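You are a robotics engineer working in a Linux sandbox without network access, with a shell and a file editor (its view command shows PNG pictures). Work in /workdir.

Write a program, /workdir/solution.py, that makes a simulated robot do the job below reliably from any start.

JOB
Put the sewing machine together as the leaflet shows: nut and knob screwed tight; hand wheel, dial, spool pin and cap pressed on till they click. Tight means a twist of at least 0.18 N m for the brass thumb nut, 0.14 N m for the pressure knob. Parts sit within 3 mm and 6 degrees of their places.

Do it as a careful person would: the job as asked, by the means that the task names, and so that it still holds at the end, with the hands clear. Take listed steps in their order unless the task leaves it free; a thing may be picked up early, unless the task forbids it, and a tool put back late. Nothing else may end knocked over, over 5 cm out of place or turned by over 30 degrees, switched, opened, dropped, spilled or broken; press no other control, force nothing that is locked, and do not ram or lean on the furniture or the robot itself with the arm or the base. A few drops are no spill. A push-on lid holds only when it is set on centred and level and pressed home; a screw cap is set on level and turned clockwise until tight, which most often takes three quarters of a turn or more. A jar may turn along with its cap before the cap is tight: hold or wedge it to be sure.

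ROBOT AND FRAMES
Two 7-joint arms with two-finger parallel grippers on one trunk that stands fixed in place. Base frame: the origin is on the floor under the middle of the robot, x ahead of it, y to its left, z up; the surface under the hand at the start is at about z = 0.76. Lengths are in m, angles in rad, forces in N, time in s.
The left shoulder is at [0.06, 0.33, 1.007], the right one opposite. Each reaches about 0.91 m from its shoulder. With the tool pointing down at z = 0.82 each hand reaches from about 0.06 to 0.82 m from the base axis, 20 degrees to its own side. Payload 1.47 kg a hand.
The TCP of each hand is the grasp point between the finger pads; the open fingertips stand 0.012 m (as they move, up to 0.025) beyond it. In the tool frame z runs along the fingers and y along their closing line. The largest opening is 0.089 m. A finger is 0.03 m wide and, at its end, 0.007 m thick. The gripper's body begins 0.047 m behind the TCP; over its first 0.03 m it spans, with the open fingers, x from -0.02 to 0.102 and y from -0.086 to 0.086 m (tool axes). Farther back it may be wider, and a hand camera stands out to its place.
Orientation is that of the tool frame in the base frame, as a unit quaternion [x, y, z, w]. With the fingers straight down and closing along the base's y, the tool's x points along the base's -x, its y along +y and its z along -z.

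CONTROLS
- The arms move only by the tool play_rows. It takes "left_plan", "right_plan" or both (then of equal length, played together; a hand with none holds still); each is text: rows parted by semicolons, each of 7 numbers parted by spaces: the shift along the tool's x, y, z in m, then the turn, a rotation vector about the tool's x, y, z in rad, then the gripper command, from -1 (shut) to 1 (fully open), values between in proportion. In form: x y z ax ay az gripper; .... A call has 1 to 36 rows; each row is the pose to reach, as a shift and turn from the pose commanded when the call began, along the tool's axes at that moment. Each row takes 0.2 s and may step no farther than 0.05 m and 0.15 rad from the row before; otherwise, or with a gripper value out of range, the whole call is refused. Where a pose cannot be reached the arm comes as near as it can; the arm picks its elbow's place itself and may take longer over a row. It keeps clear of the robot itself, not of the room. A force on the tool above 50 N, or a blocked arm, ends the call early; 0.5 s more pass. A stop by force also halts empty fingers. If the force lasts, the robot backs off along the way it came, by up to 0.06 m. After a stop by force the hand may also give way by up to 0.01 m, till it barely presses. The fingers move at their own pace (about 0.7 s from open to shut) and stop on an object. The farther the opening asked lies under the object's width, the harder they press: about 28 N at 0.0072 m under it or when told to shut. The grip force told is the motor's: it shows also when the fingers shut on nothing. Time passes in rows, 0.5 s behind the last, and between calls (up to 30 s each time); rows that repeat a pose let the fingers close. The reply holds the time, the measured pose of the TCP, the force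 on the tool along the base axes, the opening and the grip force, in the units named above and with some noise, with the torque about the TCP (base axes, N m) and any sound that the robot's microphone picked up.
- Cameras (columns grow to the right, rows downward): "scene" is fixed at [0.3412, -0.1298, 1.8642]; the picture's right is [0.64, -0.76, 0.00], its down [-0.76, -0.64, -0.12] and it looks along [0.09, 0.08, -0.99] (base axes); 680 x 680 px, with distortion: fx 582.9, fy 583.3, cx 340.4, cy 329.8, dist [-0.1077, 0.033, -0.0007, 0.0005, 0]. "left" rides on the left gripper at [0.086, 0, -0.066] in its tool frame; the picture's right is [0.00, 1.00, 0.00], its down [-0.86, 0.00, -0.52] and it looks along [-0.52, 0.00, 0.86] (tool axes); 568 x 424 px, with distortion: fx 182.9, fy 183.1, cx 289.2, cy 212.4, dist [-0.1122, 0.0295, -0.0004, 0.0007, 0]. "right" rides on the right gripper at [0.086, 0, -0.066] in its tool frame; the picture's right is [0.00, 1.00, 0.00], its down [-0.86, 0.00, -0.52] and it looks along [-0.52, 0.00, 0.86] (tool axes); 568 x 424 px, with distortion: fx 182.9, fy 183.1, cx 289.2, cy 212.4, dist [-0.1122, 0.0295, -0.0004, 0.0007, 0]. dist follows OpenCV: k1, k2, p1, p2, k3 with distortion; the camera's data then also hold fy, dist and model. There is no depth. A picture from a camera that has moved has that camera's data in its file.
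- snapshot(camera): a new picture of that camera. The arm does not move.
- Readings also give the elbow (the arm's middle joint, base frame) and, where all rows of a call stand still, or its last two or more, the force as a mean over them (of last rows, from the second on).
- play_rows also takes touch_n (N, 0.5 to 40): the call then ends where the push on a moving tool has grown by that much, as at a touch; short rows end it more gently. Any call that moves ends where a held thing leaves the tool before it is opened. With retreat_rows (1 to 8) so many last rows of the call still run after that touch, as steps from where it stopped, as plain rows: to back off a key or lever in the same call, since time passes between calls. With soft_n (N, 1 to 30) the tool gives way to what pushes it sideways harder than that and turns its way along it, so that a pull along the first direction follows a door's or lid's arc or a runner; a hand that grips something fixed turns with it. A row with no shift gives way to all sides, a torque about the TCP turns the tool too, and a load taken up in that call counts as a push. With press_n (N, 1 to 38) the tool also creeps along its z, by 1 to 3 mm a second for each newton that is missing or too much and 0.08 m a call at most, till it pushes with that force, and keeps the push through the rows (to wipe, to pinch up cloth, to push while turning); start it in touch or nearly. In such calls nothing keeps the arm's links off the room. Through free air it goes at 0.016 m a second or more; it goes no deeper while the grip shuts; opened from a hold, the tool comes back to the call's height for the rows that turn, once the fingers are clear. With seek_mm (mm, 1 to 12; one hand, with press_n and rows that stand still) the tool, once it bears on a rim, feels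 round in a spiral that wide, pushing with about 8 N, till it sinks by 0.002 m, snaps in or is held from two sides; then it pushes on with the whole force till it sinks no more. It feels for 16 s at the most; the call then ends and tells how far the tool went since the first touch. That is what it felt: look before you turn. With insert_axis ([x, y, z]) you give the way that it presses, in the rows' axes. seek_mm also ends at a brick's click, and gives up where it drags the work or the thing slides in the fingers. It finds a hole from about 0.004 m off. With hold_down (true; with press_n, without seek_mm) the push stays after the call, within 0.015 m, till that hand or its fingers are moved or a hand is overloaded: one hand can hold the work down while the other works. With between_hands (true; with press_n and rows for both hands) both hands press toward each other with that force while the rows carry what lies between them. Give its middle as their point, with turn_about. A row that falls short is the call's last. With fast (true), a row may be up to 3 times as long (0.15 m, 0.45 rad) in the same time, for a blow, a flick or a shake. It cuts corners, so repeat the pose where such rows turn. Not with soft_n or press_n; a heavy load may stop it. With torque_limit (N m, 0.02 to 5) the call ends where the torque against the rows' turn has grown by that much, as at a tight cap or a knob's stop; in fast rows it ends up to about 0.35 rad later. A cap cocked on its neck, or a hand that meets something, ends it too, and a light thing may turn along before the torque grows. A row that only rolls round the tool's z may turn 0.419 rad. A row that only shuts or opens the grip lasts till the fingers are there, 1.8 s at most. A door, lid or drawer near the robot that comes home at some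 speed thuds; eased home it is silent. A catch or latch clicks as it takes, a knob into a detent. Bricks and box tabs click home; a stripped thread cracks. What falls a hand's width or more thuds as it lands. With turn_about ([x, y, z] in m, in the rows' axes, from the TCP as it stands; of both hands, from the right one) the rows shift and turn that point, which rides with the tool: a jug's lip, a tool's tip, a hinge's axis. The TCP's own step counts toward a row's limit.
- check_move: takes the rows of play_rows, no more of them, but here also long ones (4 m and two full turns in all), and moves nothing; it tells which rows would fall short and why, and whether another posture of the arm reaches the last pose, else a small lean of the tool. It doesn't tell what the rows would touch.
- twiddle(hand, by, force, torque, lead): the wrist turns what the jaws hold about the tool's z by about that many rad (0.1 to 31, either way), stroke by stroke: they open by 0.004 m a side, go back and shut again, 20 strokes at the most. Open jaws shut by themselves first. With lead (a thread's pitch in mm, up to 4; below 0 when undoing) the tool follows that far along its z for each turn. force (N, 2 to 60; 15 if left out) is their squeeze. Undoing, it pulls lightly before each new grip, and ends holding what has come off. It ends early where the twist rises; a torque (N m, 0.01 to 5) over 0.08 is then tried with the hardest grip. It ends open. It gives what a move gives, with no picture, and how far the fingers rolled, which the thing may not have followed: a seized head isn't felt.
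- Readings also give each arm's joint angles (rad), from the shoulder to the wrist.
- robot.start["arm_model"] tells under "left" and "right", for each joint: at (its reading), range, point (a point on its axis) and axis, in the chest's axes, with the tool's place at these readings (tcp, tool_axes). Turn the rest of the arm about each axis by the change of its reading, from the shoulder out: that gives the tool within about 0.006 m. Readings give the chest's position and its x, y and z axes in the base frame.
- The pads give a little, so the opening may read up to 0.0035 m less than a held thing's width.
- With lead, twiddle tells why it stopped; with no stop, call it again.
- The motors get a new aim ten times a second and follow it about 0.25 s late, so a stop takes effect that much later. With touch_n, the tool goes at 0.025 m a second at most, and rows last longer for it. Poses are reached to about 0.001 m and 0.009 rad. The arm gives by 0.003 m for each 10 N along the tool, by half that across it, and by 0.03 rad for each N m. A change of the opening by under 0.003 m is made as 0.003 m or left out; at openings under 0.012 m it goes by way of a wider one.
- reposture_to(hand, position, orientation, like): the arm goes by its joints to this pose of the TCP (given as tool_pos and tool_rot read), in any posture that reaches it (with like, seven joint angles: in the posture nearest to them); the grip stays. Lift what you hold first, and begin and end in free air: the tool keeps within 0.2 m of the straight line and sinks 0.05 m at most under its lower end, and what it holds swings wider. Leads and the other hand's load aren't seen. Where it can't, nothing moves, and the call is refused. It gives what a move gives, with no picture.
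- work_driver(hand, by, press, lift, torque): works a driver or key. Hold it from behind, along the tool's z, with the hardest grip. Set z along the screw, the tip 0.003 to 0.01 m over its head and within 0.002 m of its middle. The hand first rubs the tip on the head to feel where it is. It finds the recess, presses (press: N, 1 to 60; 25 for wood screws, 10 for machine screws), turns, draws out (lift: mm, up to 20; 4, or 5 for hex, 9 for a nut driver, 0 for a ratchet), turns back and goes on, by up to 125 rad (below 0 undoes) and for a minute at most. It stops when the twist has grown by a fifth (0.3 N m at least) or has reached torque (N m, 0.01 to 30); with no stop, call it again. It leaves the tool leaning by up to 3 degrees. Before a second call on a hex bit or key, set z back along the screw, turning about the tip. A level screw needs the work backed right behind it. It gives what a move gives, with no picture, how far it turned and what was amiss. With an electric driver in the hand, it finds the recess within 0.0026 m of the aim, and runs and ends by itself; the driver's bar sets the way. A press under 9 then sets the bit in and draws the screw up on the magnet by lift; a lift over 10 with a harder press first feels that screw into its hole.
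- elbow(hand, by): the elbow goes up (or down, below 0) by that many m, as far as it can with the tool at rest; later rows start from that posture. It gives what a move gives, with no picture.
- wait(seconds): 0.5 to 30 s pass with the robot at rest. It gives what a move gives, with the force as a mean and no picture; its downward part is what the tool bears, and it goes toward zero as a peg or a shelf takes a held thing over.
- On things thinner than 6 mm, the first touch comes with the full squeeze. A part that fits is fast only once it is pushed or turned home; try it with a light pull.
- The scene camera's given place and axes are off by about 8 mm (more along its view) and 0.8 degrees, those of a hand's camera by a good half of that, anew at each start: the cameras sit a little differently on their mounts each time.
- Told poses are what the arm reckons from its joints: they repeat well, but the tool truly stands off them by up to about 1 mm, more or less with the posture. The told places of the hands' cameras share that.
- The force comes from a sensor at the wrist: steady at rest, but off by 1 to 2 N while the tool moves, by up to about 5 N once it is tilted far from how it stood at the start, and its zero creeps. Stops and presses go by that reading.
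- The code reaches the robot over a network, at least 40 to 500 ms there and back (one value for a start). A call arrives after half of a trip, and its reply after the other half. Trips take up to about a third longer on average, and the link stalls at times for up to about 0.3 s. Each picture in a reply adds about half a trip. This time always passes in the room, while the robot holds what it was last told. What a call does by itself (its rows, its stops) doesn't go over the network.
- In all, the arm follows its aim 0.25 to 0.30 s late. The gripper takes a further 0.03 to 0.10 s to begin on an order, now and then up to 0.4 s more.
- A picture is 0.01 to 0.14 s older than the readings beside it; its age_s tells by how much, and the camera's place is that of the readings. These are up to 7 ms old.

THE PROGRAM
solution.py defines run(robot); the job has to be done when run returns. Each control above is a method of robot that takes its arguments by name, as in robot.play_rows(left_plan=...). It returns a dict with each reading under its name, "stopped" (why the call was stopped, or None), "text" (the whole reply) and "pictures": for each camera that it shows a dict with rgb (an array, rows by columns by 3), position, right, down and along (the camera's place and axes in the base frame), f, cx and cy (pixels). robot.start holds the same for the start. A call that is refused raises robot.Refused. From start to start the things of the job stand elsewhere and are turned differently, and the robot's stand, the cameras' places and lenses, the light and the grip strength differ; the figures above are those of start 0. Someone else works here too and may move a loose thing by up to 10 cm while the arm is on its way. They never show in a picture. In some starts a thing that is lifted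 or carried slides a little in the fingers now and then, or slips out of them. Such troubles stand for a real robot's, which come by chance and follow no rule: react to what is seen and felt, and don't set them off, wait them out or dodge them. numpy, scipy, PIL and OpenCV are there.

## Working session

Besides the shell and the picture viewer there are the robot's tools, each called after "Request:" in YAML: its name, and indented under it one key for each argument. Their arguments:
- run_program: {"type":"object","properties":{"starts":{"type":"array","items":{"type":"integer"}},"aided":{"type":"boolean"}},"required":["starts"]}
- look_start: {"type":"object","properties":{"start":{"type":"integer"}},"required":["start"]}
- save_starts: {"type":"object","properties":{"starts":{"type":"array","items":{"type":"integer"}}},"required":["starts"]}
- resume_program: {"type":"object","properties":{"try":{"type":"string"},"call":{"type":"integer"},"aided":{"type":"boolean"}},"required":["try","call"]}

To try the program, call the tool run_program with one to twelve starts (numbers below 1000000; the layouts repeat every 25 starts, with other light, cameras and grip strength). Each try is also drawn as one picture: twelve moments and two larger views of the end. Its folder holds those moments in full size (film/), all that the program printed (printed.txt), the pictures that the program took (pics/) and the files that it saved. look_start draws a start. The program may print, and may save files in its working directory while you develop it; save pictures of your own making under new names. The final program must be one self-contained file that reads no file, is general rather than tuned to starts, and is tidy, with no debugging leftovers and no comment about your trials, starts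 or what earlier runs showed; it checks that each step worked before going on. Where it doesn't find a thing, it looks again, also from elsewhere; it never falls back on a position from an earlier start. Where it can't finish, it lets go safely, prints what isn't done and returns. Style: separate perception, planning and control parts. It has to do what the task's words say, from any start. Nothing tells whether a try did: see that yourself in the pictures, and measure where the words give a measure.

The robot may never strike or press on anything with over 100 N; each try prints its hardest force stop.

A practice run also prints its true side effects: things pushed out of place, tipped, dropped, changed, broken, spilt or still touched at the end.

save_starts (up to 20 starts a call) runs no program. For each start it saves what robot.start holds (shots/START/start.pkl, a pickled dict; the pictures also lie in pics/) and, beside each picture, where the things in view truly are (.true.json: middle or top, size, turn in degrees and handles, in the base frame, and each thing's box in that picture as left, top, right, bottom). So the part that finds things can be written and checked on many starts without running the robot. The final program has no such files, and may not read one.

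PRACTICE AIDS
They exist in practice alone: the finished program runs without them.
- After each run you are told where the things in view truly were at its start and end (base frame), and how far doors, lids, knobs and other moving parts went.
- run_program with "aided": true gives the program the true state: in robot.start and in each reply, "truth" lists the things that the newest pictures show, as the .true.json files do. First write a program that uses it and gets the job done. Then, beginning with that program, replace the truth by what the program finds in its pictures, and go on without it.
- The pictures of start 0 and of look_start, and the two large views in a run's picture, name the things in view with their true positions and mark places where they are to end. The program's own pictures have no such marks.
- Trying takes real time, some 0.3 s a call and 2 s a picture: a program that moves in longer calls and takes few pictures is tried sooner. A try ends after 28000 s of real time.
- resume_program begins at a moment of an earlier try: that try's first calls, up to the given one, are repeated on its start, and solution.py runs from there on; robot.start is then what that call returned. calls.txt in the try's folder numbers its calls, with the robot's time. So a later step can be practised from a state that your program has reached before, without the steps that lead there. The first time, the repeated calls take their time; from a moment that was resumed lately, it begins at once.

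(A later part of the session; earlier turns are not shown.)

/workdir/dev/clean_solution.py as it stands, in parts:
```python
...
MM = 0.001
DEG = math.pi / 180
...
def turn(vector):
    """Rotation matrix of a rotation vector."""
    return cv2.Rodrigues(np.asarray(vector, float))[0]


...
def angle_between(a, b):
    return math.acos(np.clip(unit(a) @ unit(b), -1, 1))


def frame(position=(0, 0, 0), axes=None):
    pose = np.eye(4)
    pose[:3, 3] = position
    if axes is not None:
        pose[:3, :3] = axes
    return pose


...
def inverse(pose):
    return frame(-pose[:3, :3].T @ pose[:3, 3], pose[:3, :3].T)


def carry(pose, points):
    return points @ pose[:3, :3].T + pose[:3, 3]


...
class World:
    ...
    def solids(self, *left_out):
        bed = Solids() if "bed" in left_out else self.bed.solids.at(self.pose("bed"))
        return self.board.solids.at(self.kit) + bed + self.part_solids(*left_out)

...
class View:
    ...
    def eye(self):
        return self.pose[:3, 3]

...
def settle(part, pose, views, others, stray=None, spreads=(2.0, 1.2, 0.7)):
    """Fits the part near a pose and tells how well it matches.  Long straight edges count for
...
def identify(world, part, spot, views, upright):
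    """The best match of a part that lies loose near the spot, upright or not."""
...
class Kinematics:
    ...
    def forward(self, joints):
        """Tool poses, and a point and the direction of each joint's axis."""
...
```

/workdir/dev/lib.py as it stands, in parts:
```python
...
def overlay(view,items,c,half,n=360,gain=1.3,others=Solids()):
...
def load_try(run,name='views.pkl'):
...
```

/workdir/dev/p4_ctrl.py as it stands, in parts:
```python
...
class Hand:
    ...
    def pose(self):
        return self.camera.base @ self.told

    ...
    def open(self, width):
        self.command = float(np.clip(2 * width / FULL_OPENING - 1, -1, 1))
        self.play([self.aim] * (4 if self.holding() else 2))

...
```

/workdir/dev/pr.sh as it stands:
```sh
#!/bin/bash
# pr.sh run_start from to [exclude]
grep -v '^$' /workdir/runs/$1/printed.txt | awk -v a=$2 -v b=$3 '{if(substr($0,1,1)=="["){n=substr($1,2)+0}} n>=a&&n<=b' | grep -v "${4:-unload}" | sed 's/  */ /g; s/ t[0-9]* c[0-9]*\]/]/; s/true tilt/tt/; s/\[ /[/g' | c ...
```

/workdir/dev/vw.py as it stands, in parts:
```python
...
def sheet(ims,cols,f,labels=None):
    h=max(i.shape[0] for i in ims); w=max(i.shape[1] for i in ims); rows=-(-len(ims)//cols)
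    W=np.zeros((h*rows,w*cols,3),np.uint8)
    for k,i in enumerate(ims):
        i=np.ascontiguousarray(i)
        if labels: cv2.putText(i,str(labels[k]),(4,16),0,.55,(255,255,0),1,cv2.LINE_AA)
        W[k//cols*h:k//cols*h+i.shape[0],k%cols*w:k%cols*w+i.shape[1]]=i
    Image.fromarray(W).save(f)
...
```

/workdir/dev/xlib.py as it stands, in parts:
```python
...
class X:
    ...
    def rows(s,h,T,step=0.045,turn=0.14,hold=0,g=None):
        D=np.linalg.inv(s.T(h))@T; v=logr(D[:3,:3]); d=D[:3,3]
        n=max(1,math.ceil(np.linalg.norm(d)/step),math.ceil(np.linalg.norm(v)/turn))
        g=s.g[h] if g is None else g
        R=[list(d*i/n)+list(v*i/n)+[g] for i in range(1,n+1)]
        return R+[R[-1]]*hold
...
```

```bash
cd /workdir; dev/pr.sh 021_start108 205 312 "unload\|search\|misplacement" 175 | head -90
```

```text
[208] refresh bed 0.81 1158.72 [-0. 0.5 0. -0. -0. -0.1] False
[208] examine machine arm 2 0.75 0.77 0.97 1899.29 at [515.1 98.2 874.3] tilt 1.1 ERR [-1.9 -0.8 0.3] tt 1
[208] == checkpoint machine arm
[208] ===== top cover
[212] examine top cover 2 0.85 0.92 0.99 1291.96 at [380.1 101.1 791.1] tilt 0.5 ERR [0.1 -0.9 1.1] tt 0
[212] plan left True False 0.36 [0. 60. 26.65] [0. 0. 90.]
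[215] hover 0.83 515.87 [-0. -0.2 -0. 0. -0. -0. ] at [380.1 101. 791.1] tilt 0.5 ERR [0.1 -1. 1.1] tt 0
[219] shut 38.1 38.2 [0.3 -0.07 1.04] [0.1 0.2 0.3 -0.1 0.2 -0.1] 27.6
[220] gripped 0.77 463.85 [0. 0.2 -0.1 0.1 -0.5 -0. ] at [380.1 101.1 791.1] tilt 0.1 ERR [0.1 -0.9 1.1] tt 0
[222] load 38.1 0.75 462.93 [-0.1 0. 0.3 -0. -0.1 -0. ] at [379.2 101.7 820.3] tilt 0.2 ERR [0.2 -0.3 0.3] tt 0
[222] now at [379.2 101.7 820.3] tilt 0.2 ERR [0.2 -0.3 0.3] tt 0
[223] TROUBLE top cover it slipped out of the fingers
[231] examine top cover 3 0.25 0.22 0.97 1669.67 at [460.4 75.9 830.3] tilt 1.4 ERR [68.4 -13.1 52.3] tt 173
[235] examine top cover 2 0.73 0.72 1.0 1002.21 at [393. 86.7 794.7] tilt 10.3 ERR [1. -2.3 16.7] tt 173
[235] plan left True False 0.47 [0. 60. 26.65] [-0. -0. -90.]
[238] hover 0.73 520.48 [0.3 -0.1 0. -0.1 -0. 0. ] at [393.2 86.7 794.6] tilt 10.2 ERR [1.2 -2.3 16.6] tt 173
[242] shut 38.7 38.2 [0.27 -0.07 0.84] [0.5 -0. -0.1 -0.2 0.2 -0. ] 27.5
[243] gripped 0.64 509.45 [-0.1 0.2 0.1 -0.1 -2.3 -0.1] at [392.9 87. 794.4] tilt 8.4 ERR [0.9 -3. 16.4] tt 173
[245] load 38.7 0.67 521.37 [0. 0.1 -0.9 -1.7 -0.4 0. ] at [392.5 86.5 829.9] tilt 7.2 ERR [0.5 -2.5 16.9] tt 173
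[245] now at [392.5 86.5 829.9] tilt 7.2 ERR [0.5 -2.5 16.9] tt 173
[247] load 38.7 0.58 517.29 [0.6 0.1 -0.3 -0.2 1.5 -0.3] at [515.9 76.7 975.7] tilt 0.8 ERR [-0.1 -0.3 18.7] tt 177
[247] now at [515.9 76.7 975.7] tilt 0.8 ERR [-0.1 -0.3 18.7] tt 177
[247] machine machine arm 0.66 342.83 [0.2 -0.3 -0.1 -0. -0. -0. ]
[250] felt True 18.3 [0.3 -0.3 18.3 0. -0.4 0.1] [0.4 -0.7 0.7]
[253] load 38.7 0.57 515.68 [0.2 0. 0.3 -0.6 0.8 0. ] at [516.3 76.6 974.7] tilt 0.2 ERR [-0.7 -0.4 18.7] tt 177
[253] now at [516.3 76.6 974.7] tilt 0.2 ERR [-0.7 -0.4 18.7] tt 177
[253] machine machine arm 0.65 346.58 [0.5 -0.4 -0.1 -0. -0. -0. ]
[257] felt True 19.35 [-0.1 -0.5 19.4 -0.3 0.1 -0.1] [0.6 0.2 0.7]
[260] load 38.7 0.62 516.61 [-0.3 0. 0.6 -0.3 -0.7 0.3] at [515.4 76. 972.9] tilt 1.6 ERR [-0.6 0. 17.9] tt 177
[260] now at [515.4 76. 972.9] tilt 1.6 ERR [-0.6 0. 17.9] tt 177
[260] machine machine arm 0.67 353.57 [0.4 -0.3 -0.1 -0. -0. -0. ]
[264] felt True 16.49 [0.6 -0. 16.5 0.3 -0.1 -0.3] [0.4 -0.2 -0.2]
[265] felt True 16.19 [0.6 -0.1 16.2 0.3 -0.1 -0.3] [0.2 -0.2 0.8]
[266] TROUBLE top cover it would not go in
[268] load 38.7 0.68 514.28 [-0.1 -0. 1.4 -0.7 0.9 0.2] at [379.3 101. 815.4] tilt 0.7 ERR [0.3 -1. 17.4] tt 179
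[268] now at [379.3 101. 815.4] tilt 0.7 ERR [0.3 -1. 17.4] tt 179
[276] examine top cover 2 0.73 0.73 0.99 1172.83 at [379.8 96.5 795.8] tilt 5.9 ERR [-0.2 -2.5 16.8] tt 174
[276] plan right True False 2.0 [0. 60. 26.65] [0. 0. 90.]
[280] hover 0.78 498.65 [0. 0.3 0. 0. -0. -0.1] at [379.9 96.8 795.9] tilt 5.9 ERR [-0.1 -2.2 16.9] tt 174
[284] shut 38.1 38.2 [0.42 0.2 0.27] [0.2 0.4 0.2 0.1 0. -0. ] 28.1
[285] gripped 0.72 459.81 [-0. -0.1 0. -0. -0.3 -0. ] at [380. 96.7 795.9] tilt 6.0 ERR [-0. -2.3 16.9] tt 174
[287] load 38.1 0.7 459.82 [0. 0. 0. -0.1 -0. 0. ] at [379.8 96.9 827. ] tilt 5.9 ERR [-0.2 -2.1 17. ] tt 174
[287] now at [379.8 96.9 827. ] tilt 5.9 ERR [-0.2 -2.1 17. ] tt 174
[289] load 38.1 0.66 462.78 [0. -0. -0.2 0.1 0. -0. ] at [515.9 75.4 974.8] tilt 0.9 ERR [-0.1 -0.6 17.8] tt 179
[289] now at [515.9 75.4 974.8] tilt 0.9 ERR [-0.1 -0.6 17.8] tt 179
[289] machine machine arm 0.32 86.99 [-0. 0.8 0. 0. 0. 0. ]
[292] felt True 17.08 [0.4 0.6 17.1 -0.2 -0.1 -0. ] [0.3 0.5 0.2]
[293] felt True 16.68 [0.3 0.7 16.7 -0.2 0.1 -0. ] [0.2 0.2 0. ]
[296] load 38.1 0.66 471.16 [-0. 0. 0.5 -0. -0.4 0. ] at [515.7 75.9 974. ] tilt 0.9 ERR [-0.3 -0.1 18. ] tt 179
[296] now at [515.7 75.9 974. ] tilt 0.9 ERR [-0.3 -0.1 18. ] tt 179
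[296] machine machine arm 0.36 112.67 [-0. 0.8 0. 0. 0. -0. ]
[299] felt True 16.6 [0. 0.6 16.6 0.4 -0.1 -0.1] [0.4 0.5 0.3]
[300] felt True 16.5 [-0.2 0.5 16.5 0.5 -0.1 -0.1] [0.6 0.4 0.1]
[303] load 38.1 0.65 470.46 [-0.1 -0. 0.2 0.1 -0.1 -0. ] at [515.6 75.8 973.7] tilt 1.5 ERR [0.6 -0.2 17.7] tt 178
[303] now at [515.6 75.8 973.7] tilt 1.5 ERR [0.6 -0.2 17.7] tt 178
[303] machine machine arm 0.35 109.99 [0.2 0.2 -0. 0. 0. -0. ]
[307] felt True 17.12 [0.6 0.2 17.1 -0.3 0.2 0.5] [0.3 0.4 0. ]
[308] felt True 16.31 [0.3 -0.4 16.3 0.1 0.1 0.5] [0.4 0.6 -0.3]
[309] TROUBLE top cover it would not go in
[311] load 38.1 0.71 470.66 [-0.1 0.1 0.5 -0. -0.5 0.1] at [380.1 100.2 816. ] tilt 0.3 ERR [0.1 -0.8 17. ] tt 179
[311] now at [380.1 100.2 816. ] tilt 0.3 ERR [0.1 -0.8 17. ] tt 179
```

```bash
cd /workdir; python - <<'E'
import glob,re
for f in sorted(glob.glob('runs/019*/printed.txt')+glob.glob('runs/02[01]*/printed.txt')):
    L=[l for l in open(f,errors='ignore') if l.strip()]
    tr=open(f.replace('printed','trace')).read() if glob.glob(f.replace('printed','trace')) else ''
    for i,l in enumerate(L):
        if 'slipped' in l and 'TROUBLE' in l:
            n=int(l[1:].split()[0]); 
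            blk=tr.split(f'#{n} ')[1].split('\n#')[0] if tr else ''
            side='left' if 'left_plan' in blk else 'right'
            pos=re.search(side+r'_tool_pos: (.*)',blk); st=re.search(r'stopped in row (\d+)',blk); rows=re.search(r"'(\d+) rows",blk)
            shut=[x for x in L[:i] if '] shut' in x][-1]; ts=float(re.search(r' t(\d+)',shut).group(1)); t=float(re.search(r' t(\d+)',l).group(1))
            nxt=[x for x in L[i:] if '] examine' in x and 'ERR' in x][:1]
            print(f.split('/')[1],l.split('TROUBLE')[1].replace('it slipped out of the fingers','').strip(),'calls after shut',n-int(shut[1:].split()[0]),'dt',t-ts,pos and pos.group(1),'row',st and st.group(1),'/',rows and rows.group(1),'| tt',nxt and nxt[0].split('tilt')[-1].strip())
E
grep -a -B1 -A22 "^#223 " runs/021_start108/trace.txt | grep -v "^right\|chest"| cut -c1-200
```

```text
019_start50 top cover calls after shut 2 dt 1.0 [0.2741, -0.0503, 0.8209] row 6 / 8 | tt 19
019_start69 pressure knob calls after shut 4 dt 11.0 [0.65, 0.2434, 0.8804] row 24 / 31 | tt 0
020_start76 winder bobbin calls after shut 4 dt 10.0 [0.3595, 0.2827, 0.8213] row 26 / 26 | tt []
020_start80 lower bobbin calls after shut 4 dt 8.0 [0.6547, 0.3788, 0.9436] row 17 / 32 | tt 180
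020_start80 lower bobbin calls after shut 4 dt 9.0 [0.5905, 0.2187, 0.9313] row 21 / 35 | tt 180
020_start82 brass thumb nut calls after shut 4 dt 6.0 [0.5192, -0.216, 0.9747] row 8 / 34 | tt 90
020_start93 brass thumb nut calls after shut 4 dt 7.0 [0.356, -0.1032, 0.9352] row 10 / 30 | tt 0
020_start93 winder bobbin calls after shut 4 dt 7.0 [0.4687, 0.2607, 0.9663] row 10 / 23 | tt 180
021_start106 machine arm calls after shut 4 dt 5.0 [0.6798, -0.0543, 0.9988] row 7 / 17 | tt 0
021_start106 top cover calls after shut 4 dt 4.0 [0.4293, -0.048, 0.9266] row 5 / 16 | tt 0
021_start106 top cover calls after shut 2 dt 1.0 [0.4418, -0.0477, 0.8233] row 5 / 8 | tt 0
021_start108 top cover calls after shut 4 dt 5.0 [0.4659, 0.0817, 0.9799] row 11 / 14 | tt 173
021_start109 lower bobbin calls after shut 8 dt 19.0 [0.4799, 0.186, 0.8273] row 4 / 8 | tt 0

#223 play_rows {'left_plan': '14 rows .. 0.02494 -0.13492 -0.15485 -0.00918 0.02301 -0.00618 -1.00000'}
t: 494.3
left_tool_pos: [0.4659, 0.0817, 0.9799]
left_tool_rot: [0.708, -0.706, -0.002, 0.011]
left_force: [0.0, -0.1, 0.7]
left_torque: [0.04, 0.0, 0.01]
left_grip_width: 0.0
left_grasp_force: 23.0
left_joint angles: [0.038, 0.023, 0.508, 1.979, 0.009, 1.152, -1.028]
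left_elbow: [0.111, 0.3031, 1.2991]
left joints allow a turn about the tool's z of: [1.92, -4.014]
stopped in row 11 (left hand): the held thing left the tool; the commanded pose is now the measured one
#224 play_rows {'left_plan': '4 rows .. 0.00000 0.00000 0.00000 0.00000 0.00000 0.00000 -0.82022'}
```

```bash
cd /workdir/dev; mkdir -p bak21; cp p*.py q_dev.py bak21/; cat > /tmp/t51.py <<'E'
exec(open('/workdir/dev/lib.py').read())
a,V=load_try('021_start108'); w=a.world; h=a.hands[0]; k=h.kinematics
print(k.limits.T); t,p,ax=k.forward(h.joints[None]); print(carry(inverse(t[0]),p[0])/MM)
part=w.parts['top cover']; part.pose=None
views=[V[n] for n in V if 232<=n<=235]; print([v.n for v in views])
others=w.solids(part.name)
m=identify(w,part,np.array([.393,.087,.79]),views,False); print(m.grade,m.evidence,m.length,angle_between(m.pose[:3,2],Z)/DEG)
half=frame(part.middle,turn(Z*math.pi))@frame(-part.middle)
ims=[]
for T in (np.eye(4),part.flip,half,half@part.flip):
    o=settle(part,m.pose@T,views,others); print(o.grade,o.evidence,o.length,angle_between(o.pose[:3,2],Z)/DEG,carry(o.pose,part.middle))
    ims.append(overlay(views[0],[(part.shape,o.pose)],carry(m.pose,part.middle),.1,400,1.0,others))
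sheet(ims,4,'/tmp/a.png')
print([t for t in views[0].truth if 'cover' in t['name']])
E
OMP_NUM_THREADS=1 python /tmp/t51.py
```

```text
[[-3.05 -2.02 -3.05 -0.05 -3.05 -1.66 -3.05]
 [ 3.05  2.06  3.05  3.16  3.05  3.11  3.05]]
[[ -84.39 -268.88  129.49]
 [ -84.39 -268.88  129.49]
 [-138.71 -431.08 -108.32]
 [-125.84 -390.48 -139.  ]
 [ -23.43  -72.31 -246.77]
 [ -23.43  -72.31 -246.77]
 [  -0.03    0.01 -149.8 ]]
[233, 235]
0.7796770252873564 1296.5261870593952 988.7274401187592 172.99595258147585
0.7934697800808389 1245.0911250044023 821.0156174480295 169.56819752468124 [0.39 0.09 0.78]
0.7277510627305158 1248.6578712542666 1171.9648817805771 7.085184189909507 [0.39 0.09 0.8 ]
0.7230869347632395 1180.3598685140287 986.9958636815943 172.9064160487017 [0.39 0.09 0.78]
0.6557320132706249 1056.9698737561794 1156.889677300298 7.2089359950926095 [0.39 0.09 0.8 ]
[{'name': 'top cover', 'centre': [0.392, 0.089, 0.778], 'size': [0.164, 0.038, 0.027], 'yaw': -84.0, 'tilt': 173, 'foot_top_z': [0.755, 0.801]}]
```

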